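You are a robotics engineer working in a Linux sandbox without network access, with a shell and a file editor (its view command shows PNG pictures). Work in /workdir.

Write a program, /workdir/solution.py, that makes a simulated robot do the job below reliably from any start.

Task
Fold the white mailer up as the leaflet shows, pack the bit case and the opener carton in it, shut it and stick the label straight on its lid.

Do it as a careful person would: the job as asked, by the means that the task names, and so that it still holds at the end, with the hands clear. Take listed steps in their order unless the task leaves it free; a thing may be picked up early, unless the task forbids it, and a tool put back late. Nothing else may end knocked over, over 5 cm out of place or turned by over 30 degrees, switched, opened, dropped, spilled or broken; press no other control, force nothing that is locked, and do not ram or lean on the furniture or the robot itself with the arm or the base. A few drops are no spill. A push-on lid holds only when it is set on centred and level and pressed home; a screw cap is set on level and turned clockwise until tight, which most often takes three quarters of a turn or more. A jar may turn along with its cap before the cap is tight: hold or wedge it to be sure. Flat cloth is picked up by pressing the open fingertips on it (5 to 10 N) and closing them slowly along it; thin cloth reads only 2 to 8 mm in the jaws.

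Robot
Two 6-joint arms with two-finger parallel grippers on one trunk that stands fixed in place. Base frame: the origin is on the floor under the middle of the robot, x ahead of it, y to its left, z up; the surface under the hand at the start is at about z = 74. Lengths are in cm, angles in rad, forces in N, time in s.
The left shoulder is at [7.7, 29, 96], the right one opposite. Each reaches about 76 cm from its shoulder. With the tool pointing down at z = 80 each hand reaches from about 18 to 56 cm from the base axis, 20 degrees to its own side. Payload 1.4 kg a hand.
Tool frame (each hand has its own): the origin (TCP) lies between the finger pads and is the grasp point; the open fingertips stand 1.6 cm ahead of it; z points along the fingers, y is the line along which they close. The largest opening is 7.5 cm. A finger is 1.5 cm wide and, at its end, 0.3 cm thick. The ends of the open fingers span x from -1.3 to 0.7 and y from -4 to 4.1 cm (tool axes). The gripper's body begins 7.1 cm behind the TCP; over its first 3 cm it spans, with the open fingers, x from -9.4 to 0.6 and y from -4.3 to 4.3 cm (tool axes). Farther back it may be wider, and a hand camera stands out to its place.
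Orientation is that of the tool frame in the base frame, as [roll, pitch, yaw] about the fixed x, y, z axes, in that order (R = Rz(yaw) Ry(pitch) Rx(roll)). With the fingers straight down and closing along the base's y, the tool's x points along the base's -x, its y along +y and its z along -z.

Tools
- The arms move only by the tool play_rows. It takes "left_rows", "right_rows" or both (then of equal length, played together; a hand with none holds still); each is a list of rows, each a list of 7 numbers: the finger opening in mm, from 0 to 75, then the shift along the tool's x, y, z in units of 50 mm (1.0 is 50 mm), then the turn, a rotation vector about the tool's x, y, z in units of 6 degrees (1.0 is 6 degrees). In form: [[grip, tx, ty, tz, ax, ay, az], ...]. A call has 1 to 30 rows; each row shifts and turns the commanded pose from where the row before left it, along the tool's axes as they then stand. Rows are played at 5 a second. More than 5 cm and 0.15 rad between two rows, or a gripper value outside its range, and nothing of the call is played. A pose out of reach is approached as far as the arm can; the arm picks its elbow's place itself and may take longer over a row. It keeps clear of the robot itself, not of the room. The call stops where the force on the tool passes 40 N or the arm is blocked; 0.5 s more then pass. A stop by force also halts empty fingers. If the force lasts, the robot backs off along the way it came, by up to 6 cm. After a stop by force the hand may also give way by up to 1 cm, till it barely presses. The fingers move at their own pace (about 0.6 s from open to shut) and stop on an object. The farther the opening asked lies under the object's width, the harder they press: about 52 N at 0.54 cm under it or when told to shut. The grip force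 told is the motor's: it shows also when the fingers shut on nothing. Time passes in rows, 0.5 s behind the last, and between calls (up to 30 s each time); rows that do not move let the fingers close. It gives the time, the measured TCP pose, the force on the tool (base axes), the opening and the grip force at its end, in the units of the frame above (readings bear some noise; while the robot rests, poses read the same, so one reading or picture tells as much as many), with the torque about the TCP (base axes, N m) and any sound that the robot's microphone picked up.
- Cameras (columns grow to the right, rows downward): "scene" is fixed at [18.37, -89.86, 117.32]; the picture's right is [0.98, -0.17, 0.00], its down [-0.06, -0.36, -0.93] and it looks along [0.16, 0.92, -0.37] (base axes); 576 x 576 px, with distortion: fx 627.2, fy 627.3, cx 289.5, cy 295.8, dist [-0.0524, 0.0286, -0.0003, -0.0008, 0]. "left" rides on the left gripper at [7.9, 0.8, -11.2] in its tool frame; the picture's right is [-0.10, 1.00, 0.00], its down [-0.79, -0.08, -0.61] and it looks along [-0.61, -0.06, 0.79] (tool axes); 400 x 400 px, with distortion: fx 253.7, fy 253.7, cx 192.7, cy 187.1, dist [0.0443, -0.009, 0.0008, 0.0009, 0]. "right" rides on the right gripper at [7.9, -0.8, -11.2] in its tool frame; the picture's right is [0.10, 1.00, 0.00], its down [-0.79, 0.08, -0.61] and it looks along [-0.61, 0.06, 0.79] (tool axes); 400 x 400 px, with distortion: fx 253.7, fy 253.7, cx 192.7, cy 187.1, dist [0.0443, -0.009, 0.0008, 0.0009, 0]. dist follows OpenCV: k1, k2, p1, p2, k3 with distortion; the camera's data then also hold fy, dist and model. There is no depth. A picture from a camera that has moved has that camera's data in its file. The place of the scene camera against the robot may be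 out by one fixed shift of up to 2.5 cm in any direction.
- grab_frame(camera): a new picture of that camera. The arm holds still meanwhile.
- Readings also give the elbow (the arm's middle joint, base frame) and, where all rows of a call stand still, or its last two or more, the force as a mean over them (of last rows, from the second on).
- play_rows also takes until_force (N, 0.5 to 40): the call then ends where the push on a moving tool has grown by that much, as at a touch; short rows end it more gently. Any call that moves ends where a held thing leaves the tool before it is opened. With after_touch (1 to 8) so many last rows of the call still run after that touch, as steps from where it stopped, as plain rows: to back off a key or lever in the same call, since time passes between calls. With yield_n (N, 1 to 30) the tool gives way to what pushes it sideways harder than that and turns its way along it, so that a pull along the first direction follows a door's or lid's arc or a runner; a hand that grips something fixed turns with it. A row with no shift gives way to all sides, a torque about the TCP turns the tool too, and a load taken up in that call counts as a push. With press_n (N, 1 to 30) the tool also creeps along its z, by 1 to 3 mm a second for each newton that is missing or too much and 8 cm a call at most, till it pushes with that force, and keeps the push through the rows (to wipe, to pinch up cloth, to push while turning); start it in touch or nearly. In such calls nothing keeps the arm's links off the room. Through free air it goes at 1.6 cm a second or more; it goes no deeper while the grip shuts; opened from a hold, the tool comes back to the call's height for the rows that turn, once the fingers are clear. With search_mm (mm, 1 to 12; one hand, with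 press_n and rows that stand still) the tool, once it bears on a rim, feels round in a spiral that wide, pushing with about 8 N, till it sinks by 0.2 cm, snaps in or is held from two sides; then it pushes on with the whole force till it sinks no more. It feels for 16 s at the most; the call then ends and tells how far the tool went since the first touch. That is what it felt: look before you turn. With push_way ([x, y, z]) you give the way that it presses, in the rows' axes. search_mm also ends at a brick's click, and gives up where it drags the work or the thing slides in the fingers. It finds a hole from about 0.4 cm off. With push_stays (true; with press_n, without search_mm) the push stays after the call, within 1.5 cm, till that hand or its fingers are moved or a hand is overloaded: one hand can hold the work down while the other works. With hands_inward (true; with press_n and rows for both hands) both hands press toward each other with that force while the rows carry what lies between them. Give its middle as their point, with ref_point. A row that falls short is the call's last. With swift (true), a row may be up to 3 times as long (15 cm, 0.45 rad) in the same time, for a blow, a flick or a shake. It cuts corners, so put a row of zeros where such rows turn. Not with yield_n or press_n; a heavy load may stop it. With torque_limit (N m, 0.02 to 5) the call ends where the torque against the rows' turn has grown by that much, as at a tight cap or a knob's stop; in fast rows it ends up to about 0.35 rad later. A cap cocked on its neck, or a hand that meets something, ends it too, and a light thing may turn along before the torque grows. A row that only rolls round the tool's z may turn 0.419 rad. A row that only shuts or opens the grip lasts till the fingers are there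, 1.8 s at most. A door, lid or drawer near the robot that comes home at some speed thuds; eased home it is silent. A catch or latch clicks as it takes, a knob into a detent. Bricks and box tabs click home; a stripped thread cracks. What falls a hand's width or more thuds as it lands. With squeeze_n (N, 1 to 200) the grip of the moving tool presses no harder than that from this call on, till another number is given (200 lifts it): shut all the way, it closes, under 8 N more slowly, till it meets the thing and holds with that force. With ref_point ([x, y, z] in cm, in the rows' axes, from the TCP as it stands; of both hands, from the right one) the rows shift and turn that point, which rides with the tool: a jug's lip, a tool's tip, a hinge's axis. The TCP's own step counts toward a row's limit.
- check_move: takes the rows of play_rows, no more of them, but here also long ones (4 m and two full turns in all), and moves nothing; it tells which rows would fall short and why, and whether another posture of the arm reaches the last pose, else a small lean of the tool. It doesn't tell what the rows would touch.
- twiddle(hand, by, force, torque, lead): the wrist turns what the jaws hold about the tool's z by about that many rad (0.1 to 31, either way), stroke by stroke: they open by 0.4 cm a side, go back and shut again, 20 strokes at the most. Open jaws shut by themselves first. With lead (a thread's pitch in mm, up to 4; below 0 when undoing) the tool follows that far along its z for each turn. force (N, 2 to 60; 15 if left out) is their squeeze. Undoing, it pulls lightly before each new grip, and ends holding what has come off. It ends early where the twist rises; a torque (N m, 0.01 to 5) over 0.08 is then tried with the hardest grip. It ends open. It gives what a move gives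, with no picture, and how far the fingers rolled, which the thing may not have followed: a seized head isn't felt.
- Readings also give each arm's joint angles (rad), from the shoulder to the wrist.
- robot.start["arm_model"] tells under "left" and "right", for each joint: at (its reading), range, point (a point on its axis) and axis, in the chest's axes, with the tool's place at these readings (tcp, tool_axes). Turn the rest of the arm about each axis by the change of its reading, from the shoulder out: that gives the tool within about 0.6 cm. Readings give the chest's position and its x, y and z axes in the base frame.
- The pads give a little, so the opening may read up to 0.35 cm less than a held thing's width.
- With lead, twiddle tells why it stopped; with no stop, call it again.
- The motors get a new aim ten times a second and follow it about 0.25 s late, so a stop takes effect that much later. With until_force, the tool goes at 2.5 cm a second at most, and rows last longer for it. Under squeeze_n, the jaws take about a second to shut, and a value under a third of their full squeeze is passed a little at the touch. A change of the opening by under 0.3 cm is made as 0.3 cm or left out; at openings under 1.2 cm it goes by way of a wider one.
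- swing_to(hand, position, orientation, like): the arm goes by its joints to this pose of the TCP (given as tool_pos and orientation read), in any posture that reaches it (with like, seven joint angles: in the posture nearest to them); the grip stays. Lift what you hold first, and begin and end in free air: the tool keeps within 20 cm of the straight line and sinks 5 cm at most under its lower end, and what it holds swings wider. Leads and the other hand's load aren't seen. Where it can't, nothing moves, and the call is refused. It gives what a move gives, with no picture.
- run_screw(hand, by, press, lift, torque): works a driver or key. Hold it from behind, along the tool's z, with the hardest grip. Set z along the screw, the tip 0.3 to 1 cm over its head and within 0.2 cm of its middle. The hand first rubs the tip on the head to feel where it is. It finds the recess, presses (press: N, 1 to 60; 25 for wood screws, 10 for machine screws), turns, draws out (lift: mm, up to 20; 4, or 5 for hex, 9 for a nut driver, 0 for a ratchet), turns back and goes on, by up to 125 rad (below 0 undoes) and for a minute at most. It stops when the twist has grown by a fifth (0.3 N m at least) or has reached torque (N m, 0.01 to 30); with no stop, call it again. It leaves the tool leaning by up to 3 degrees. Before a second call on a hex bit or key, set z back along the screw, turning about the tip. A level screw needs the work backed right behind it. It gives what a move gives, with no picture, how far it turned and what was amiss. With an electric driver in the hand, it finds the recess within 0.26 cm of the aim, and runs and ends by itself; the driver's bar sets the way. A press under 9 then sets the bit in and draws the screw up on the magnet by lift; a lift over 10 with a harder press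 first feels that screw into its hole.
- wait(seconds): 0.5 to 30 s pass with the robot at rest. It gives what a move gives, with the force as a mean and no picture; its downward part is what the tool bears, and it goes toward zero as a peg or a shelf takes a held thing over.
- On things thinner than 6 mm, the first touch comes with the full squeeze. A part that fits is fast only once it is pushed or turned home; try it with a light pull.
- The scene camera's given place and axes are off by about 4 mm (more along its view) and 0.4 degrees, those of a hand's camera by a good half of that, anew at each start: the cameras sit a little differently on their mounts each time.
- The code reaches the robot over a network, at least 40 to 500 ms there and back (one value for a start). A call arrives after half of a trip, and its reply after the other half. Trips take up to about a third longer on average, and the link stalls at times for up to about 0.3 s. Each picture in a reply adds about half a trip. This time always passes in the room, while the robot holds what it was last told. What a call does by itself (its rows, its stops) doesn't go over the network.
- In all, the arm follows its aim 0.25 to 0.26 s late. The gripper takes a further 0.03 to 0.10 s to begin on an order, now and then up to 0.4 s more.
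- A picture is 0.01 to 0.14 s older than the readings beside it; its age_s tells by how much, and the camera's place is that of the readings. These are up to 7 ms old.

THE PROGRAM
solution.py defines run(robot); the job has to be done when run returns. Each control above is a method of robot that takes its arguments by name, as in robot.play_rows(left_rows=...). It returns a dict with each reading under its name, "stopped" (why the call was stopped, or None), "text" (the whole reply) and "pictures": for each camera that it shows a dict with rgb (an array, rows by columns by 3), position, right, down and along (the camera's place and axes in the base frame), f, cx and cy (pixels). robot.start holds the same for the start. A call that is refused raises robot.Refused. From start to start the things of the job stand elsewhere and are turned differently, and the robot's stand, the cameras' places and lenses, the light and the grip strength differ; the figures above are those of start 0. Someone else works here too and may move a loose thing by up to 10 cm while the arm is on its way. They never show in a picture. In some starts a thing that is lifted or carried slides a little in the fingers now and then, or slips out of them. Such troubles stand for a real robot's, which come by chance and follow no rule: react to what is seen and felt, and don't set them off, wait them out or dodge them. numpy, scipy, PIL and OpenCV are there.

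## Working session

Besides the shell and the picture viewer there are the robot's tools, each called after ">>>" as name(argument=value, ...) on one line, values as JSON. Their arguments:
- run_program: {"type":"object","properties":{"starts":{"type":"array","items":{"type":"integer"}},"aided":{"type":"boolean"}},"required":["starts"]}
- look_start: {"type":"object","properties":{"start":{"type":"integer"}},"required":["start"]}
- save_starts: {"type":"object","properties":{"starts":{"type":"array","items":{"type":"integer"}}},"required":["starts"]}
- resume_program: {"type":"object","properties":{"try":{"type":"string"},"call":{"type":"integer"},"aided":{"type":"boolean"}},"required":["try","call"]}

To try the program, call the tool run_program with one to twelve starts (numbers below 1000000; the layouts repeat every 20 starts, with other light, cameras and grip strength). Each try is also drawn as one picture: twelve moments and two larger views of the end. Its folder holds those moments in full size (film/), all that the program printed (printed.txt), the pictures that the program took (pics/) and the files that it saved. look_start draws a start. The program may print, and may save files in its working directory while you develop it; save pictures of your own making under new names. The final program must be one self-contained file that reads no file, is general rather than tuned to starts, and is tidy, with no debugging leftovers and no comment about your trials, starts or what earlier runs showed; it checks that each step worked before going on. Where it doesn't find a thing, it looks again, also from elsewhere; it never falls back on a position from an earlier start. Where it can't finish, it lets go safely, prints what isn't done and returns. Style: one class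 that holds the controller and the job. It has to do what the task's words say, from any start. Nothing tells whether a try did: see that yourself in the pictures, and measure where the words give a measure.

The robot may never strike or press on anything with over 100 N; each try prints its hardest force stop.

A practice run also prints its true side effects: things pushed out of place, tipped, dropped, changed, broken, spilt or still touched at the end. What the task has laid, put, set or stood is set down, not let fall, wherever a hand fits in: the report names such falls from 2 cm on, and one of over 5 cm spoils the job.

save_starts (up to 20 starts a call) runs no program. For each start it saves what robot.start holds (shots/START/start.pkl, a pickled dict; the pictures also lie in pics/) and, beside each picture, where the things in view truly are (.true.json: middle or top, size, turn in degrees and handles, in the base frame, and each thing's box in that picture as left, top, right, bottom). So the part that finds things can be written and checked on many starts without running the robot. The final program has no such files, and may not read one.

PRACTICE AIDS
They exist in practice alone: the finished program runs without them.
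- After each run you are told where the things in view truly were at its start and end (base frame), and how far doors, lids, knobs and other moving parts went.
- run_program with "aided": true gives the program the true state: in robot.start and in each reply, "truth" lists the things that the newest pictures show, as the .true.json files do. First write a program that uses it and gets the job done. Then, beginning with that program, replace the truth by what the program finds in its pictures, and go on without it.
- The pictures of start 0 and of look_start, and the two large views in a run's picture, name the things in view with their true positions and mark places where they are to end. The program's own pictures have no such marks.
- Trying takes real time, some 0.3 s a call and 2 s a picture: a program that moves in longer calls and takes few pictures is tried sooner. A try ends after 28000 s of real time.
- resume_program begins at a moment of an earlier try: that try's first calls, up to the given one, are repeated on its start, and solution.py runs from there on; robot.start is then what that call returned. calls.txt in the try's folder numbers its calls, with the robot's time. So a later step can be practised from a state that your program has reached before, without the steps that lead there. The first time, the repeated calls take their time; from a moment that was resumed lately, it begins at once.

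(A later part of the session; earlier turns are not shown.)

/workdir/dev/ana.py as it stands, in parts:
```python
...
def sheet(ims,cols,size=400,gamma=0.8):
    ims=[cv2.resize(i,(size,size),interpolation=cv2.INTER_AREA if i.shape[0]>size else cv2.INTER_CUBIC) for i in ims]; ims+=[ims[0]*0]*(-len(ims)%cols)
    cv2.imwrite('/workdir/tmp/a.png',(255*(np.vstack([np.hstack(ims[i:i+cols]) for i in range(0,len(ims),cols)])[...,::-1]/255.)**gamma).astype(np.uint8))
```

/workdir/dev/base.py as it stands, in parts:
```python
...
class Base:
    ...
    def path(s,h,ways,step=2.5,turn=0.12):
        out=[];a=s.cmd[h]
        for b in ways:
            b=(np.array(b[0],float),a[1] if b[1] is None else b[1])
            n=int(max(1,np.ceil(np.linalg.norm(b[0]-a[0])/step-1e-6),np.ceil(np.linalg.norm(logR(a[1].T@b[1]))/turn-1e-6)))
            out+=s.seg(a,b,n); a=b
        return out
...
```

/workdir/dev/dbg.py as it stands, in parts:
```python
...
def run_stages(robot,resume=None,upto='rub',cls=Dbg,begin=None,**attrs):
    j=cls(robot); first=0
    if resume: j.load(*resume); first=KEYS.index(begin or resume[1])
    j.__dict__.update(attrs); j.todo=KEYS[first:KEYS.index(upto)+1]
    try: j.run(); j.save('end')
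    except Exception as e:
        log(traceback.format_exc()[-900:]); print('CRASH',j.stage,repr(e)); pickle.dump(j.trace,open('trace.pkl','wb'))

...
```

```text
truly, at the end (base frame, cm): white mailer middle [38.7, 10.7, 74.1], turned -77.0 degrees; label middle [39.3, 8.8, 80.4], turned -79.0 degrees; white mailer right wall top middle [40.7, 1.9, 80.5], turned to 79.9 degrees (shut 90.0, open 0.0); white mailer left wall top middle [36.6, 19.5, 80.5], turned to 77.8 degrees (shut 90.0, open 0.0); white mailer right outer wall middle [40.8, 1.6, 77.3], turned to 89.6 degrees (shut 90.0, open 0.0); white mailer left outer wall middle [36.5, 19.8, 77.3], turned to 89.7 degrees (shut 90.0, open 0.0); white mailer right inner wall middle [40.6, 2.3, 77.5], turned to 99.3 degrees (shut 90.0, open 0.0); white mailer right front ear middle [37.7, 1.2, 77.2], turned to 89.5 degrees (shut 90.0, open 0.0); white mailer right lid wing middle [40.6, 2.8, 77.9], turned to 92.1 degrees (shut 90.0, open 0.0); white mailer left inner wall middle [36.7, 19.1, 77.5], turned to 101.4 degrees (shut 90.0, open 0.0); white mailer lid middle [38.7, 10.7, 80.2], turned to 91.3 degrees (shut 90.0, open 0.0); label feeder middle [43.2, -30.9, 77.7], turned -103.0 degrees; white mailer tuck flap middle [33.7, 9.6, 77.2], turned to 88.3 degrees (shut 90.0, open 0.0); white mailer front wall middle [33.3, 9.5, 77.3], turned to 88.7 degrees (shut 90.0, open 0.0); white mailer back wall middle [43.9, 11.9, 77.3], turned to 91.2 degrees (shut 90.0, open 0.0); white mailer leaflet middle [70.2, -1.6, 87.3], turned -74.0 degrees
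truly, parts that move: white mailer back wall turns from 90 (shut) to 0 (open) degrees: -0 at the start, -0 to 162.4 on the way, 91.2 at the end; white mailer right back ear turns from 90 (shut) to 0 (open) degrees: 0 at the start, -76.3 to 153.2 on the way, 89.5 at the end; white mailer left inner wall turns from 90 (shut) to 0 (open) degrees: 0 at the start, 0 to 119.2 on the way, 101.4 at the end; white mailer right outer wall turns from 90 (shut) to 0 (open) degrees: -0 at the start, -0 to 90.4 on the way, 89.6 at the end; white mailer left wall top turns from 90 (shut) to 0 (open) degrees: 0 at the start, 0 to 80.6 on the way, 77.8 at the end; white mailer right wall top turns from 90 (shut) to 0 (open) degrees: 0 at the start, 0 to 88.5 on the way, 79.9 at the end; white mailer front wall turns from 90 (shut) to 0 (open) degrees: 0 at the start, 0 to 158.6 on the way, 88.7 at the end; white mailer right front ear turns from 90 (shut) to 0 (open) degrees: -0 at the start, -70.1 to 146.5 on the way, 89.5 at the end

start 206: the program ran to its end; ended at 751 s after 472 calls; force stops 0; side effects: none; picture: runs/131_start206/film.png
truly, at the start (base frame, cm): white mailer middle [41.3, 2.1, 74.1], turned -99.0 degrees; bit case middle [46.5, 39.4, 74.9], turned 10.0 degrees; white mailer inside top [41.7, 2.0, 74.3], turned -99.0 degrees; opener carton middle [61.0, 43.5, 74.9], turned -23.0 degrees; label middle [52.9, -28.0, 81.5], turned -86.0 degrees; white mailer right front ear middle [31.3, -7.9, 74.1], turned to -0.0 degrees (shut 90.0, open 0.0); white mailer front wall middle [32.9, 3.3, 74.1], turned to 0.0 degrees (shut 90.0, open 0.0); white mailer right outer wall middle [39.4, -10.3, 74.1], turned to -0.0 degrees (shut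 90.0, open 0.0); white mailer right wall top middle [38.9, -13.7, 74.1], turned to 0.0 degrees (shut 90.0, open 0.0); white mailer right inner wall middle [38.4, -17.1, 74.1], turned to 0.0 degrees (shut 90.0, open 0.0); white mailer right back ear middle [47.9, -10.4, 74.1], turned to 0.0 degrees (shut 90.0, open 0.0); white mailer left front ear middle [34.7, 14.6, 74.1], turned to -0.0 degrees (shut 90.0, open 0.0); white mailer back wall middle [49.8, 0.8, 74.1], turned to -0.0 degrees (shut 90.0, open 0.0); white mailer left outer wall middle [43.1, 14.4, 74.1], turned to -0.0 degrees (shut 90.0, open 0.0); white mailer left wall top middle [43.7, 17.9, 74.1], turned to 0.0 degrees (shut 90.0, open 0.0); white mailer right lid wing middle [56.5, -10.8, 74.1], turned to 0.0 degrees (shut 90.0, open 0.0)
truly, at the end (base frame, cm): white mailer middle [38.8, 9.4, 74.1], turned -82.0 degrees; label middle [38.9, 7.9, 80.4], turned -83.0 degrees; white mailer right wall top middle [40.0, 0.5, 80.5], turned to 79.6 degrees (shut 90.0, open 0.0); white mailer left wall top middle [37.5, 18.4, 80.5], turned to 78.9 degrees (shut 90.0, open 0.0); white mailer right outer wall middle [40.1, 0.2, 77.3], turned to 89.6 degrees (shut 90.0, open 0.0); white mailer right inner wall middle [40.0, 0.9, 77.5], turned to 99.7 degrees (shut 90.0, open 0.0); white mailer right lid wing middle [40.2, 1.7, 77.9], turned to 97.9 degrees (shut 90.0, open 0.0); white mailer left outer wall middle [37.5, 18.7, 77.3], turned to 89.7 degrees (shut 90.0, open 0.0); white mailer left inner wall middle [37.6, 18.0, 77.5], turned to 100.4 degrees (shut 90.0, open 0.0); white mailer lid middle [39.0, 9.5, 80.2], turned to 93.1 degrees (shut 90.0, open 0.0); white mailer tuck flap middle [33.8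, 8.7, 77.2], turned to 86.3 degrees (shut 90.0, open 0.0); white mailer front wall middle [33.4, 8.7, 77.3], turned to 89.2 degrees (shut 90.0, open 0.0); white mailer back wall middle [44.2, 10.2, 77.3], turned to 89.5 degrees (shut 90.0, open 0.0); label feeder middle [57.2, -27.7, 77.7], turned -86.0 degrees
truly, parts that move: white mailer right front ear turns from 90 (shut) to 0 (open) degrees: -0 at the start, -71.6 to 146 on the way, 89.5 at the end; white mailer front wall turns from 90 (shut) to 0 (open) degrees: 0 at the start, -0.5 to 159.1 on the way, 89.2 at the end; white mailer right outer wall turns from 90 (shut) to 0 (open) degrees: -0 at the start, -0 to 90.4 on the way, 89.6 at the end; white mailer right wall top turns from 90 (shut) to 0 (open) degrees: 0 at the start, 0 to 89 on the way, 79.6 at the end; white mailer right inner wall turns from 90 (shut) to 0 (open) degrees: 0 at the start, 0 to 117.6 on the way, 99.7 at the end; white mailer right back ear turns from 90 (shut) to 0 (open) degrees: 0 at the start, -76.9 to 152.9 on the way, 89.5 at the end; white mailer left front ear turns from 90 (shut) to 0 (open) degrees: -0 at the start, -71.6 to 137.7 on the way, 89.5 at the end; white mailer back wall turns from 90 (shut) to 0 (open) degrees: -0 at the start, -0 to 162.3 on the way, 89.5 at the end

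start 207: the program ran to its end; ended at 836 s after 491 calls; force stops 0; side effects: none; picture: runs/131_start207/film.png
truly, at the start (base frame, cm): white mailer middle [35.2, -14.4, 74.1], turned -94.0 degrees; bit case middle [37.1, 23.4, 74.9], turned -102.0 degrees; white mailer inside top [35.6, -14.4, 74.3], turned -94.0 degrees; opener carton middle [48.1, 13.2, 74.9], turned 125.0 degrees; label middle [46.0, -46.6, 81.5], turned -105.0 degrees; white mailer right outer wall middle [34.4, -26.8, 74.1], turned to -0.0 degrees (shut 90.0, open 0.0); white mailer right front ear middle [26.1, -25.2, 74.1], turned to -0.0 degrees (shut 90.0, open 0.0); white mailer right wall top middle [34.1, -30.3, 74.1], turned to 0.0 degrees (shut 90.0, open 0.0); white mailer front wall middle [26.7, -13.8, 74.1], turned to 0.0 degrees (shut 90.0, open 0.0); white mailer right back ear middle [42.8, -26.3, 74.1], turned to 0.0 degrees (shut 90.0, open 0.0); white mailer right inner wall middle [33.9, -33.7, 74.1], turned to 0.0 degrees (shut 90.0, open 0.0); white mailer back wall middle [43.7, -14.9, 74.1], turned to -0.0 degrees (shut 90.0, open 0.0); white mailer left inner wall middle [36.5, 5.0, 74.1], turned to 0.0 degrees (shut 90.0, open 0.0); white mailer left front ear middle [27.6, -2.5, 74.1], turned to -0.0 degrees (shut 90.0, open 0.0); white mailer left wall top middle [36.3, 1.6, 74.1], turned to 0.0 degrees (shut 90.0, open 0.0); white mailer right lid wing middle [51.4, -26.0, 74.1], turned to 0.0 degrees (shut 90.0, open 0.0)
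truly, at the end (base frame, cm): white mailer middle [39.7, 8.8, 74.1], turned -83.0 degrees; label middle [39.8, 7.4, 80.4], turned -82.0 degrees; white mailer right wall top middle [40.9, -0.1, 80.5], turned to 79.9 degrees (shut 90.0, open 0.0); white mailer left wall top middle [38.6, 17.8, 80.5], turned to 78.7 degrees (shut 90.0, open 0.0); white mailer right outer wall middle [40.9, -0.4, 77.3], turned to 89.6 degrees (shut 90.0, open 0.0); white mailer left outer wall middle [38.5, 18.1, 77.3], turned to 89.7 degrees (shut 90.0, open 0.0); white mailer right inner wall middle [40.9, 0.3, 77.5], turned to 99.3 degrees (shut 90.0, open 0.0); white mailer right lid wing middle [41.1, 0.9, 77.9], turned to 94.0 degrees (shut 90.0, open 0.0); white mailer left inner wall middle [38.6, 17.4, 77.5], turned to 100.5 degrees (shut 90.0, open 0.0); white mailer lid middle [40.0, 8.9, 80.2], turned to 93.2 degrees (shut 90.0, open 0.0); white mailer tuck flap middle [34.7, 8.2, 77.2], turned to 86.1 degrees (shut 90.0, open 0.0); white mailer front wall middle [34.3, 8.1, 77.3], turned to 88.9 degrees (shut 90.0, open 0.0); white mailer back wall middle [45.1, 9.5, 77.3], turned to 89.3 degrees (shut 90.0, open 0.0); white mailer leaflet middle [75.0, -11.7, 87.3], turned -89.0 degrees; label feeder middle [50.1, -47.7, 77.7], turned -105.0 degrees
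truly, parts that move: white mailer right outer wall turns from 90 (shut) to 0 (open) degrees: -0 at the start, -0 to 90.4 on the way, 89.6 at the end; white mailer right front ear turns from 90 (shut) to 0 (open) degrees: -0 at the start, -6.8 to 144.7 on the way, 89.5 at the end; white mailer right wall top turns from 90 (shut) to 0 (open) degrees: 0 at the start, 0 to 89.6 on the way, 79.9 at the end; white mailer front wall turns from 90 (shut) to 0 (open) degrees: 0 at the start, 0 to 138.2 on the way, 88.9 at the end; white mailer right back ear turns from 90 (shut) to 0 (open) degrees: 0 at the start, -77.8 to 143.8 on the way, 89.5 at the end; white mailer right inner wall turns from 90 (shut) to 0 (open) degrees: 0 at the start, 0 to 110.1 on the way, 99.3 at the end; white mailer back wall turns from 90 (shut) to 0 (open) degrees: -0 at the start, -0 to 162.8 on the way, 89.3 at the end; white mailer left inner wall turns from 90 (shut) to 0 (open) degrees: 0 at the start, 0 to 109.5 on the way, 100.5 at the end

start 208: the program ran to its end; ended at 779 s after 509 calls; force stops 1, the hardest at 43 N; side effects: none; picture: runs/131_start208/film.png
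truly, at the start (base frame, cm): white mailer middle [32.5, -19.2, 74.1], turned -97.0 degrees; bit case middle [27.9, 25.7, 74.9], turned 101.0 degrees; white mailer inside top [32.9, -19.3, 74.3], turned -97.0 degrees; opener carton middle [44.0, 16.5, 74.9], turned -174.0 degrees; label middle [36.6, -44.3, 81.5], turned -97.0 degrees; white mailer left inner wall middle [34.8, 0.0, 74.1], turned to 0.0 degrees (shut 90.0, open 0.0); white mailer right outer wall middle [31.0, -31.6, 74.1], turned to -0.0 degrees (shut 90.0, open 0.0); white mailer back wall middle [41.0, -20.2, 74.1], turned to -0.0 degrees (shut 90.0, open 0.0); white mailer left wall top middle [34.4, -3.4, 74.1], turned to 0.0 degrees (shut 90.0, open 0.0); white mailer left front ear middle [25.5, -6.9, 74.1], turned to -0.0 degrees (shut 90.0, open 0.0); white mailer front wall middle [24.1, -18.2, 74.1], turned to 0.0 degrees (shut 90.0, open 0.0); white mailer right back ear middle [39.5, -31.5, 74.1], turned to 0.0 degrees (shut 90.0, open 0.0); white mailer right front ear middle [22.8, -29.5, 74.1], turned to -0.0 degrees (shut 90.0, open 0.0); white mailer left outer wall middle [34.0, -6.8, 74.1], turned to -0.0 degrees (shut 90.0, open 0.0); white mailer right wall top middle [30.6, -35.1, 74.1], turned to 0.0 degrees (shut 90.0, open 0.0); white mailer right inner wall middle [30.2, -38.5, 74.1], turned to 0.0 degrees (shut 90.0, open 0.0)
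truly, at the end (base frame, cm): white mailer middle [38.4, 9.0, 74.1], turned -82.0 degrees; label middle [38.8, 7.6, 80.4], turned -84.0 degrees; white mailer right wall top middle [39.6, 0.1, 80.5], turned to 80.0 degrees (shut 90.0, open 0.0); white mailer left wall top middle [37.2, 18.0, 80.5], turned to 79.7 degrees (shut 90.0, open 0.0); white mailer right outer wall middle [39.6, -0.2, 77.3], turned to 89.6 degrees (shut 90.0, open 0.0); white mailer left outer wall middle [37.1, 18.3, 77.3], turned to 89.6 degrees (shut 90.0, open 0.0); white mailer right inner wall middle [39.5, 0.5, 77.5], turned to 99.3 degrees (shut 90.0, open 0.0); white mailer left inner wall middle [37.2, 17.6, 77.5], turned to 99.6 degrees (shut 90.0, open 0.0); white mailer left lid wing middle [37.4, 17.0, 77.9], turned to 95.1 degrees (shut 90.0, open 0.0); white mailer lid middle [38.4, 9.0, 80.2], turned to 91.4 degrees (shut 90.0, open 0.0); white mailer tuck flap middle [33.3, 8.3, 77.2], turned to 88.2 degrees (shut 90.0, open 0.0); white mailer front wall middle [33.0, 8.3, 77.3], turned to 89.3 degrees (shut 90.0, open 0.0); white mailer back wall middle [43.7, 9.7, 77.3], turned to 91.1 degrees (shut 90.0, open 0.0); white mailer leaflet middle [71.3, -17.9, 87.3], turned -82.0 degrees; label feeder middle [40.9, -44.8, 77.7], turned -97.0 degrees
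truly, parts that move: white mailer left inner wall turns from 90 (shut) to 0 (open) degrees: 0 at the start, 0 to 119 on the way, 99.6 at the end; white mailer right outer wall turns from 90 (shut) to 0 (open) degrees: -0 at the start, -0 to 90.4 on the way, 89.6 at the end; white mailer back wall turns from 90 (shut) to 0 (open) degrees: -0 at the start, -0 to 162.3 on the way, 91.1 at the end; white mailer left wall top turns from 90 (shut) to 0 (open) degrees: 0 at the start, 0 to 86.7 on the way, 79.7 at the end; white mailer left front ear turns from 90 (shut) to 0 (open) degrees: -0 at the start, -70.4 to 140.5 on the way, 89.5 at the end; white mailer front wall turns from 90 (shut) to 0 (open) degrees: 0 at the start, 0 to 158.7 on the way, 89.3 at the end; white mailer right back ear turns from 90 (shut) to 0 (open) degrees: 0 at the start, -76.6 to 150.9 on the way, 89.5 at the end; white mailer right front ear turns from 90 (shut) to 0 (open) degrees: -0 at the start, -70.4 to 148.4 on the way, 89.5 at the end

start 209: the program ran to its end; ended at 750 s after 470 calls; force stops 0; side effects: none; picture: runs/131_start209/film.png
truly, at the start (base frame, cm): white mailer middle [33.1, -10.9, 74.1], turned -72.0 degrees; bit case middle [36.1, 20.3, 74.9], turned 162.0 degrees; white mailer inside top [33.5, -10.7, 74.3], turned -72.0 degrees; opener carton middle [46.6, 31.9, 74.9], turned 83.0 degrees; label middle [41.4, -47.6, 81.5], turned -55.0 degrees; white mailer right outer wall middle [37.1, -22.7, 74.1], turned to -0.0 degrees (shut 90.0, open 0.0); white mailer right wall top middle [38.2, -26.0, 74.1], turned to 0.0 degrees (shut 90.0, open 0.0); white mailer right back ear middle [44.7, -19.0, 74.1], turned to 0.0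 degrees (shut 90.0, open 0.0); white mailer right inner wall middle [39.2, -29.3, 74.1], turned to 0.0 degrees (shut 90.0, open 0.0); white mailer right front ear middle [28.7, -24.3, 74.1], turned to -0.0 degrees (shut 90.0, open 0.0); white mailer back wall middle [41.3, -8.2, 74.1], turned to -0.0 degrees (shut 90.0, open 0.0); white mailer left inner wall middle [27.1, 7.6, 74.1], turned to 0.0 degrees (shut 90.0, open 0.0); white mailer front wall middle [25.1, -13.5, 74.1], turned to 0.0 degrees (shut 90.0, open 0.0); white mailer left wall top middle [28.1, 4.3, 74.1], turned to 0.0 degrees (shut 90.0, open 0.0); white mailer left outer wall middle [29.2, 1.0, 74.1], turned to -0.0 degrees (shut 90.0, open 0.0); white mailer right lid wing middle [52.6, -15.5, 74.1], turned to 0.0 degrees (shut 90.0, open 0.0)
truly, at the end (base frame, cm): white mailer middle [38.5, 10.2, 74.1], turned -77.0 degrees; label middle [39.3, 8.5, 80.4], turned -78.0 degrees; white mailer left wall top middle [36.5, 19.0, 80.5], turned to 78.3 degrees (shut 90.0, open 0.0); white mailer right wall top middle [40.5, 1.4, 80.5], turned to 79.6 degrees (shut 90.0, open 0.0); white mailer left outer wall middle [36.4, 19.3, 77.3], turned to 89.7 degrees (shut 90.0, open 0.0); white mailer right outer wall middle [40.5, 1.1, 77.3], turned to 89.6 degrees (shut 90.0, open 0.0); white mailer left inner wall middle [36.6, 18.6, 77.5], turned to 100.9 degrees (shut 90.0, open 0.0); white mailer right inner wall middle [40.4, 1.8, 77.5], turned to 99.6 degrees (shut 90.0, open 0.0); white mailer right lid wing middle [40.5, 2.3, 77.9], turned to 92.1 degrees (shut 90.0, open 0.0); white mailer lid middle [38.6, 10.2, 80.2], turned to 92.5 degrees (shut 90.0, open 0.0); white mailer tuck flap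 middle [33.5, 9.1, 77.2], turned to 87.0 degrees (shut 90.0, open 0.0); white mailer front wall middle [33.1, 9.0, 77.3], turned to 88.7 degrees (shut 90.0, open 0.0); white mailer back wall middle [43.7, 11.4, 77.3], turned to 90.1 degrees (shut 90.0, open 0.0); white mailer leaflet middle [75.7, -20.8, 87.3], turned -85.0 degrees; label feeder middle [44.9, -45.2, 77.7], turned -55.0 degrees
truly, parts that move: white mailer right outer wall turns from 90 (shut) to 0 (open) degrees: -0 at the start, -0 to 90.4 on the way, 89.6 at the end; white mailer right wall top turns from 90 (shut) to 0 (open) degrees: 0 at the start, 0 to 89.2 on the way, 79.6 at the end; white mailer right back ear turns from 90 (shut) to 0 (open) degrees: 0 at the start, -75.4 to 151.9 on the way, 89.5 at the end; white mailer right inner wall turns from 90 (shut) to 0 (open) degrees: 0 at the start, 0 to 110.7 on the way, 99.6 at the end; white mailer right front ear turns from 90 (shut) to 0 (open) degrees: -0 at the start, -71.5 to 143.3 on the way, 89.5 at the end; white mailer back wall turns from 90 (shut) to 0 (open) degrees: -0 at the start, -0 to 161.9 on the way, 90.1 at the end; white mailer left inner wall turns from 90 (shut) to 0 (open) degrees: 0 at the start, 0 to 119.2 on the way, 100.9 at the end; white mailer front wall turns from 90 (shut) to 0 (open) degrees: 0 at the start, 0 to 159 on the way, 88.7 at the end

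start 210: the program ran to its end; ended at 794 s after 444 calls; force stops 0; side effects: none; picture: runs/131_start210/film.png
truly, at the start (base frame, cm): white mailer middle [27.8, -0.1, 74.1], turned -93.0 degrees; bit case middle [35.4, 36.3, 74.9], turned 27.0 degrees; white mailer inside top [28.2, -0.1, 74.3], turned -93.0 degrees; opener carton middle [41.3, 25.1, 74.9], turned -177.0 degrees; label middle [36.3, -41.9, 81.5], turned -75.0 degrees; white mailer right back ear middle [35.7, -11.9, 74.1], turned to 0.0 degrees (shut 90.0, open 0.0); white mailer right outer wall middle [27.2, -12.6, 74.1], turned to -0.0 degrees (shut 90.0, open 0.0); white mailer right wall top middle [27.1, -16.1, 74.1], turned to 0.0 degrees (shut 90.0, open 0.0); white mailer right inner wall middle [26.9, -19.5, 74.1], turned to 0.0 degrees (shut 90.0, open 0.0); white mailer left wall top middle [28.6, 15.9, 74.1], turned to 0.0 degrees (shut 90.0, open 0.0); white mailer left outer wall middle [28.4, 12.4, 74.1], turned to -0.0 degrees (shut 90.0, open 0.0); white mailer back wall middle [36.4, -0.5, 74.1], turned to -0.0 degrees (shut 90.0, open 0.0); white mailer left inner wall middle [28.8, 19.3, 74.1], turned to 0.0 degrees (shut 90.0, open 0.0); white mailer right lid wing middle [44.3, -11.4, 74.1], turned to 0.0 degrees (shut 90.0, open 0.0); white mailer left back ear middle [36.8, 10.8, 74.1], turned to 0.0 degrees (shut 90.0, open 0.0); white mailer left front ear middle [20.0, 11.7, 74.1], turned to -0.0 degrees (shut 90.0, open 0.0)
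truly, at the end (base frame, cm): white mailer middle [39.0, 10.2, 74.1], turned -77.0 degrees; label middle [39.4, 8.2, 80.4], turned -78.0 degrees; white mailer right wall top middle [41.1, 1.4, 80.5], turned to 79.8 degrees (shut 90.0, open 0.0); white mailer left wall top middle [37.0, 18.9, 80.5], turned to 78.8 degrees (shut 90.0, open 0.0); white mailer right outer wall middle [41.2, 1.1, 77.3], turned to 89.6 degrees (shut 90.0, open 0.0); white mailer left outer wall middle [36.9, 19.3, 77.3], turned to 89.7 degrees (shut 90.0, open 0.0); white mailer right inner wall middle [41.0, 1.8, 77.5], turned to 99.5 degrees (shut 90.0, open 0.0); white mailer right lid wing middle [41.0, 2.3, 77.9], turned to 92.2 degrees (shut 90.0, open 0.0); white mailer left inner wall middle [37.0, 18.6, 77.5], turned to 100.4 degrees (shut 90.0, open 0.0); white mailer lid middle [39.0, 10.2, 80.2], turned to 91.3 degrees (shut 90.0, open 0.0); white mailer tuck flap middle [34.0, 9.0, 77.2], turned to 88.3 degrees (shut 90.0, open 0.0); white mailer front wall middle [33.7, 8.9, 77.3], turned to 89.1 degrees (shut 90.0, open 0.0); white mailer back wall middle [44.2, 11.4, 77.3], turned to 91.2 degrees (shut 90.0, open 0.0); white mailer leaflet middle [72.1, -2.8, 87.3], turned -97.0 degrees; label feeder middle [40.5, -40.8, 77.7], turned -75.0 degrees
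truly, parts that move: white mailer right back ear turns from 90 (shut) to 0 (open) degrees: 0 at the start, -76.6 to 147.5 on the way, 89.5 at the end; white mailer right outer wall turns from 90 (shut) to 0 (open) degrees: -0 at the start, -0 to 90.4 on the way, 89.6 at the end; white mailer right wall top turns from 90 (shut) to 0 (open) degrees: 0 at the start, 0 to 89.5 on the way, 79.8 at the end; white mailer right inner wall turns from 90 (shut) to 0 (open) degrees: 0 at the start, 0 to 117.2 on the way, 99.5 at the end; white mailer left wall top turns from 90 (shut) to 0 (open) degrees: 0 at the start, 0 to 80.2 on the way, 78.8 at the end; white mailer left outer wall turns from 90 (shut) to 0 (open) degrees: -0 at the start, -0 to 90.4 on the way, 89.7 at the end; white mailer back wall turns from 90 (shut) to 0 (open) degrees: -0 at the start, -0 to 162.4 on the way, 91.2 at the end; white mailer left inner wall turns from 90 (shut) to 0 (open) degrees: 0 at the start, 0 to 117.6 on the way, 100.4 at the end

start 211: the program ran to its end; ended at 884 s after 456 calls; force stops 0; side effects: none; picture: runs/131_start211/film.png
truly, at the start (base frame, cm): white mailer middle [37.8, 2.7, 74.1], turned -87.0 degrees; bit case middle [37.4, 34.9, 74.9], turned -164.0 degrees; white mailer inside top [38.2, 2.7, 74.3], turned -87.0 degrees; opener carton middle [54.1, 35.6, 74.9], turned -175.0 degrees; label middle [50.2, -30.5, 81.5], turned -74.0 degrees; white mailer right front ear middle [29.9, -9.1, 74.1], turned to -0.0 degrees (shut 90.0, open 0.0); white mailer left inner wall middle [36.9, 22.1, 74.1], turned to 0.0 degrees (shut 90.0, open 0.0); white mailer left wall top middle [37.0, 18.6, 74.1], turned to 0.0 degrees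 (shut 90.0, open 0.0); white mailer front wall middle [29.3, 2.3, 74.1], turned to 0.0 degrees (shut 90.0, open 0.0); white mailer left outer wall middle [37.2, 15.1, 74.1], turned to -0.0 degrees (shut 90.0, open 0.0); white mailer left front ear middle [28.8, 13.6, 74.1], turned to -0.0 degrees (shut 90.0, open 0.0); white mailer right outer wall middle [38.4, -9.8, 74.1], turned to -0.0 degrees (shut 90.0, open 0.0); white mailer right wall top middle [38.5, -13.3, 74.1], turned to 0.0 degrees (shut 90.0, open 0.0); white mailer left back ear middle [45.6, 14.4, 74.1], turned to 0.0 degrees (shut 90.0, open 0.0); white mailer right inner wall middle [38.7, -16.7, 74.1], turned to 0.0 degrees (shut 90.0, open 0.0); white mailer right back ear middle [46.7, -8.3, 74.1], turned to 0.0 degrees (shut 90.0, open 0.0)
truly, at the end (base frame, cm): white mailer middle [38.2, 11.1, 74.1], turned -77.0 degrees; label middle [38.4, 9.4, 80.4], turned -79.0 degrees; white mailer right wall top middle [40.3, 2.4, 80.5], turned to 80.2 degrees (shut 90.0, open 0.0); white mailer left wall top middle [36.1, 19.9, 80.5], turned to 78.7 degrees (shut 90.0, open 0.0); white mailer right outer wall middle [40.3, 2.0, 77.3], turned to 89.6 degrees (shut 90.0, open 0.0); white mailer left outer wall middle [36.1, 20.2, 77.3], turned to 89.7 degrees (shut 90.0, open 0.0); white mailer right front ear middle [37.2, 1.6, 77.2], turned to 89.5 degrees (shut 90.0, open 0.0); white mailer right inner wall middle [40.2, 2.7, 77.5], turned to 99.0 degrees (shut 90.0, open 0.0); white mailer left front ear middle [33.1, 19.2, 77.2], turned to 89.5 degrees (shut 90.0, open 0.0); white mailer right lid wing middle [40.3, 3.3, 77.9], turned to 91.9 degrees (shut 90.0, open 0.0); white mailer left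 inner wall middle [36.2, 19.5, 77.5], turned to 100.5 degrees (shut 90.0, open 0.0); white mailer left lid wing middle [36.6, 18.9, 77.9], turned to 97.1 degrees (shut 90.0, open 0.0); white mailer lid middle [38.3, 11.2, 80.2], turned to 92.3 degrees (shut 90.0, open 0.0); white mailer tuck flap middle [33.2, 10.0, 77.2], turned to 87.1 degrees (shut 90.0, open 0.0); white mailer front wall middle [32.8, 9.9, 77.3], turned to 88.3 degrees (shut 90.0, open 0.0); white mailer back wall middle [43.4, 12.4, 77.3], turned to 90.2 degrees (shut 90.0, open 0.0)
truly, parts that move: white mailer right front ear turns from 90 (shut) to 0 (open) degrees: -0 at the start, -70.7 to 146.5 on the way, 89.5 at the end; white mailer left inner wall turns from 90 (shut) to 0 (open) degrees: 0 at the start, 0 to 119.3 on the way, 100.5 at the end; white mailer left wall top turns from 90 (shut) to 0 (open) degrees: 0 at the start, 0 to 80.6 on the way, 78.7 at the end; white mailer front wall turns from 90 (shut) to 0 (open) degrees: 0 at the start, -0.1 to 158.8 on the way, 88.3 at the end; white mailer left outer wall turns from 90 (shut) to 0 (open) degrees: -0 at the start, -0 to 90.4 on the way, 89.7 at the end; white mailer left front ear turns from 90 (shut) to 0 (open) degrees: -0 at the start, -70.7 to 142 on the way, 89.5 at the end; white mailer right outer wall turns from 90 (shut) to 0 (open) degrees: -0 at the start, -0 to 90.4 on the way, 89.6 at the end; white mailer right wall top turns from 90 (shut) to 0 (open) degrees: 0 at the start, 0 to 90 on the way, 80.2 at the end
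```

View /workdir/runs/131_start201/film.png

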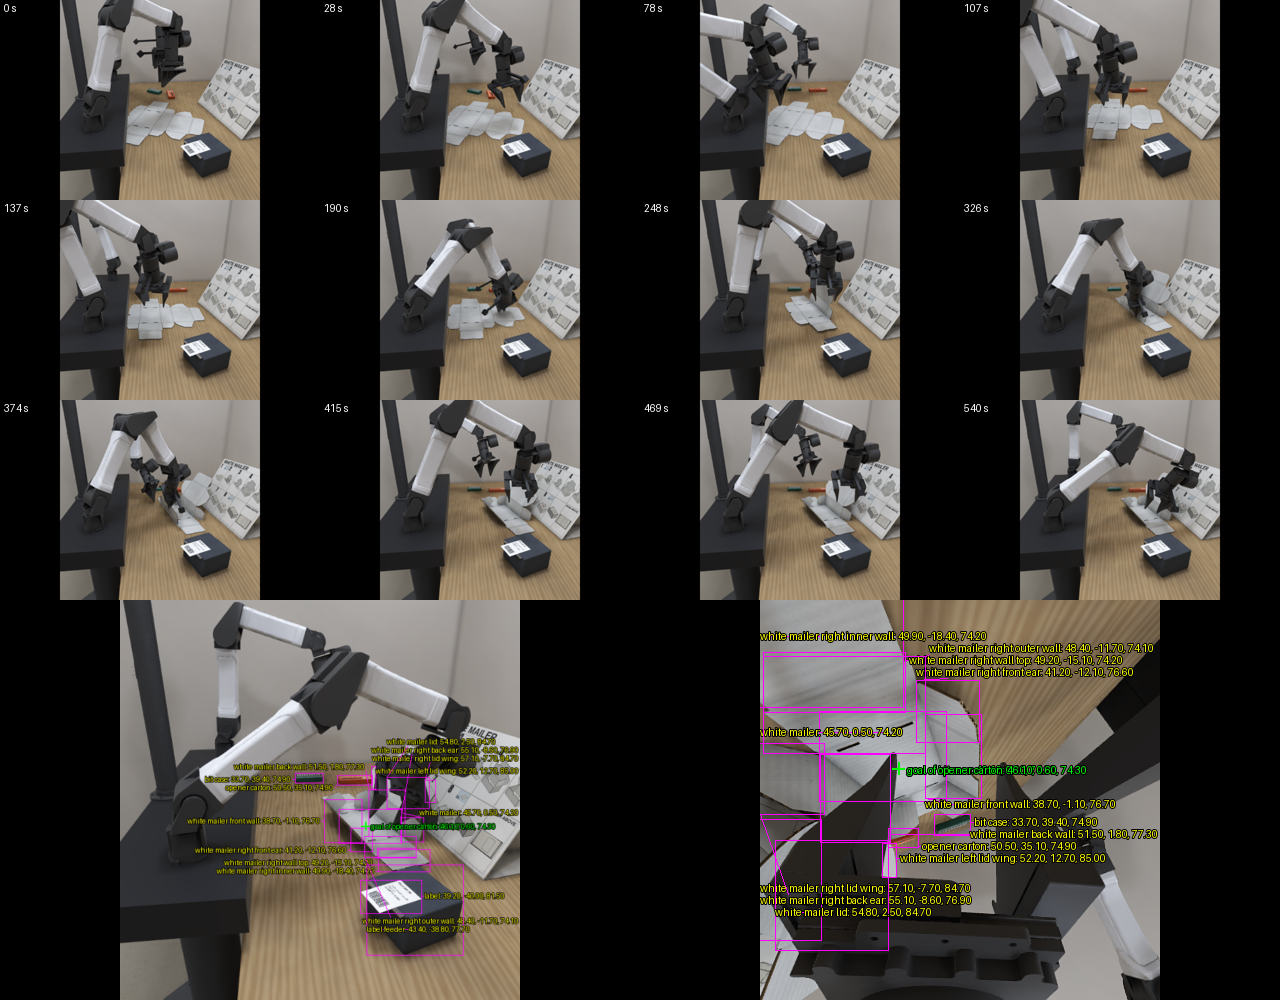

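```bash
cd /workdir/runs/131_start201; ls; ls pics | wc -l; ls pics | grep -v json | tr '\n' ' ' | cut -c1-3000; head -c 600 calls.txt; cat printed.txt
```

```text
calls.txt
film
film.png
pics
printed.txt
solution.py
224
000_left.png 000_right.png 000_scene.png 001_left.png 002_right.png 003_scene.png 005_left.png 006_right.png 009_left.png 010_right.png 011_scene.png 013_left.png 014_right.png 017_left.png 018_right.png 020_left.png 021_right.png 024_left.png 026_left.png 029_left.png 031_left.png 034_left.png 036_left.png 039_left.png 044_left.png 050_left.png 053_left.png 055_left.png 061_left.png 069_left.png 070_right.png 071_scene.png 083_left.png 084_right.png 085_scene.png 092_left.png 093_right.png 094_scene.png 101_left.png 102_right.png 103_scene.png 110_left.png 111_right.png 112_scene.png 119_left.png 120_right.png 121_scene.png 128_left.png 129_right.png 130_scene.png 132_left.png 133_right.png 135_left.png 136_right.png 137_scene.png 139_left.png 140_right.png 142_left.png 143_right.png 146_left.png 147_right.png 149_left.png 150_right.png 152_left.png 153_right.png 156_left.png 157_right.png 159_left.png 161_right.png 162_scene.png 174_left.png 175_right.png 176_scene.png 199_left.png 200_right.png 201_scene.png 204_left.png 205_right.png 206_scene.png 209_left.png 210_right.png 211_scene.png 227_left.png 228_right.png 229_scene.png 245_left.png 246_right.png 247_scene.png 272_left.png 273_right.png 274_scene.png 285_left.png 286_right.png 287_scene.png 294_left.png 295_right.png 296_scene.png 303_left.png 304_right.png 305_scene.png 332_left.png 333_right.png 334_scene.png 360_left.png 361_right.png 362_scene.png 385_left.png 386_right.png 387_scene.png 412_left.png 413_right.png 414_scene.png 
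1 0.1 s grab_frame
2 0.3 s grab_frame
3 0.6 s grab_frame
4 2.3 s play_rows
5 2.5 s grab_frame
6 2.7 s grab_frame
7 5.9 s play_rows
8 6.0 s grab_frame
9 6.3 s grab_frame
10 6.5 s grab_frame
11 10.0 s play_rows
12 10.1 s grab_frame
13 10.4 s grab_frame
14 12.1 s play_rows
15 12.3 s grab_frame
16 12.5 s grab_frame
17 15.9 s play_rows
18 16.1 s grab_frame
19 16.3 s grab_frame
20 22.6 s play_rows
21 22.8 s grab_frame
22 25.2 s play_rows
23 25.4 s grab_frame
24 27.8 s play_rows
25 28.0 s grab_frame
26 31.2 s play_rows
27 31.4 s grab_frame
28 33.2 s play_rows
29 33.3 s grab_frame
30 36.0 s play_rows
Trying to fold the left side: the finger did not get under the side flap.
Trying to fold the left side: a move was stopped (out of reach).
Trying to fold the left side: a move was stopped (out of reach).
Trying to fold the left side: a move was stopped (out of reach).
Trying to fold the left side: a move was stopped (out of reach).
Trying to fold the left side: a move was stopped (out of reach).
Not done: fold the left side, fold the right side, crease the tuck flap, pack the bit case, pack the opener carton, fold the wings, shut the lid, peel the label, lay the label on the lid, rub the label down.
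```

```bash
cd /workdir/runs/131_start201; python3 - <<'E'
import cv2,numpy as np
rows=[]
for n in (245,272,285,294,303):
    ims=[cv2.imread(f'pics/{n+i:03d}_{c}.png') for i,c in enumerate(('left','right','scene'))]
    ims[2]=ims[2][170:490,150:530]
    ims=[cv2.resize(i,(int(i.shape[1]*300/i.shape[0]),300)) for i in ims]
    r=np.hstack(ims); cv2.putText(r,str(n),(5,20),0,0.7,(0,0,255),2); rows.append(r)
cv2.imwrite('/workdir/tmp/a.png',np.vstack(rows))
E
sed -n 240,305p calls.txt | awk '{printf "%s:%s:%s ",$1,$2,substr($4,1,4)}'; cat pics/272_left.json | head -c 900
```

```text
240:352.9:grab 241:353.2:grab 242:353.4:grab 243:358.5:play 244:361.8:play 245:366.5:wait 246:369.6:play 247:374.3:play 248:379.4:play 249:384.1:wait 250:387.2:play 251:388.7:play 252:388.9:grab 253:389.1:grab 254:389.4:grab 255:393.7:play 256:396.2:play 257:397.9:play 258:399.9:play 259:401.8:play 260:402.7:play 261:402.9:grab 262:403.1:grab 263:403.4:grab 264:404.6:play 265:406.7:play 266:408.0:play 267:409.5:play 268:411.3:play 269:414.4:play 270:414.6:grab 271:414.8:grab 272:415.1:grab 273:418.2:play 274:419.1:play 275:420.0:play 276:420.8:play 277:421.7:play 278:422.6:play 279:423.4:play 280:424.3:play 281:425.1:play 282:426.4:play 283:427.3:play 284:428.2:play 285:429.6:play 286:430.5:play 287:432.0:play 288:432.9:play 289:433.8:play 290:434.6:play 291:435.5:play 292:436.4:play 293:437.3:play 294:438.6:play 295:439.5:play 296:440.6:play 297:442.2:play 298:442.4:grab 299:442.6:grab 300:442.9:grab 301:445.5:play 302:446.4:play 303:447.2:play 304:448.1:play 305:449.0:play {"position": [31.23, 35.44, 97.21], "right": [0.9194, 0.3926, -0.0229], "down": [0.2101, -0.4414, 0.8723], "along": [0.3323, -0.8069, -0.4883], "f": 253.7, "cx": 192.7, "cy": 187.1, "fy": 253.7, "dist": [0.0443, -0.009,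 0.0008, 0.0009, 0], "model": "radial", "age_s": 0.039}
```

View /workdir/tmp/a.png

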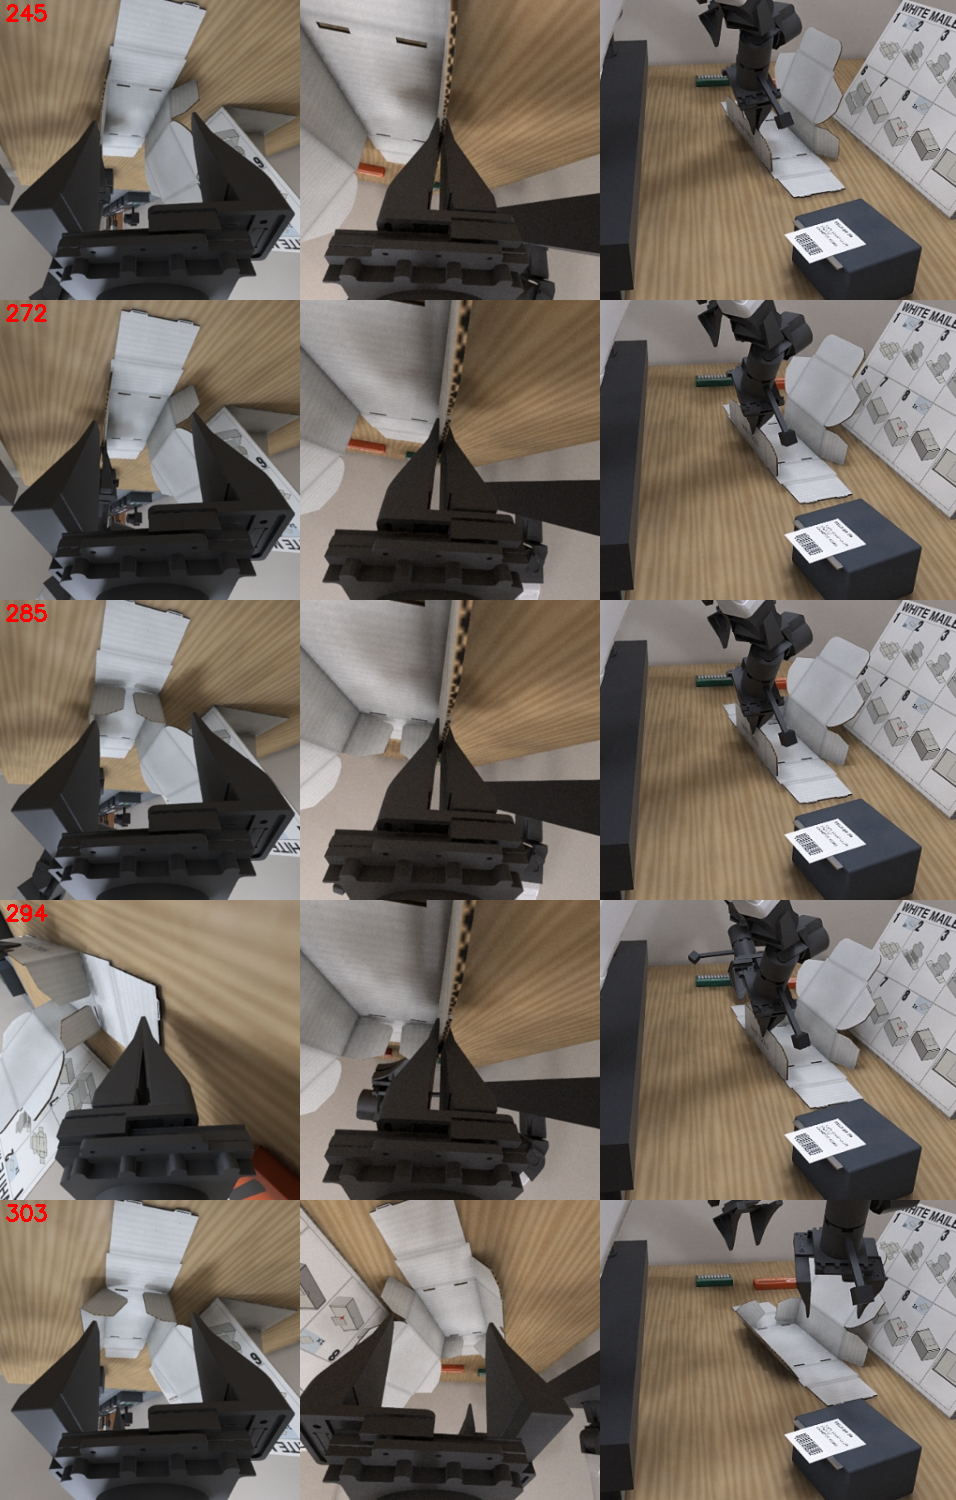

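```bash
cd /workdir; cp solution.py dev/final_131.py; grep -v "play_rows$\|grab_frame$\|wait$" runs/131_start208/calls.txt | head; cat > solution.py <<'E'
import sys; sys.path.insert(0,'/workdir/dev')
from dbg import run_stages
def run(robot): run_stages(robot,upto='right')
E
```

```text
(no output)
```

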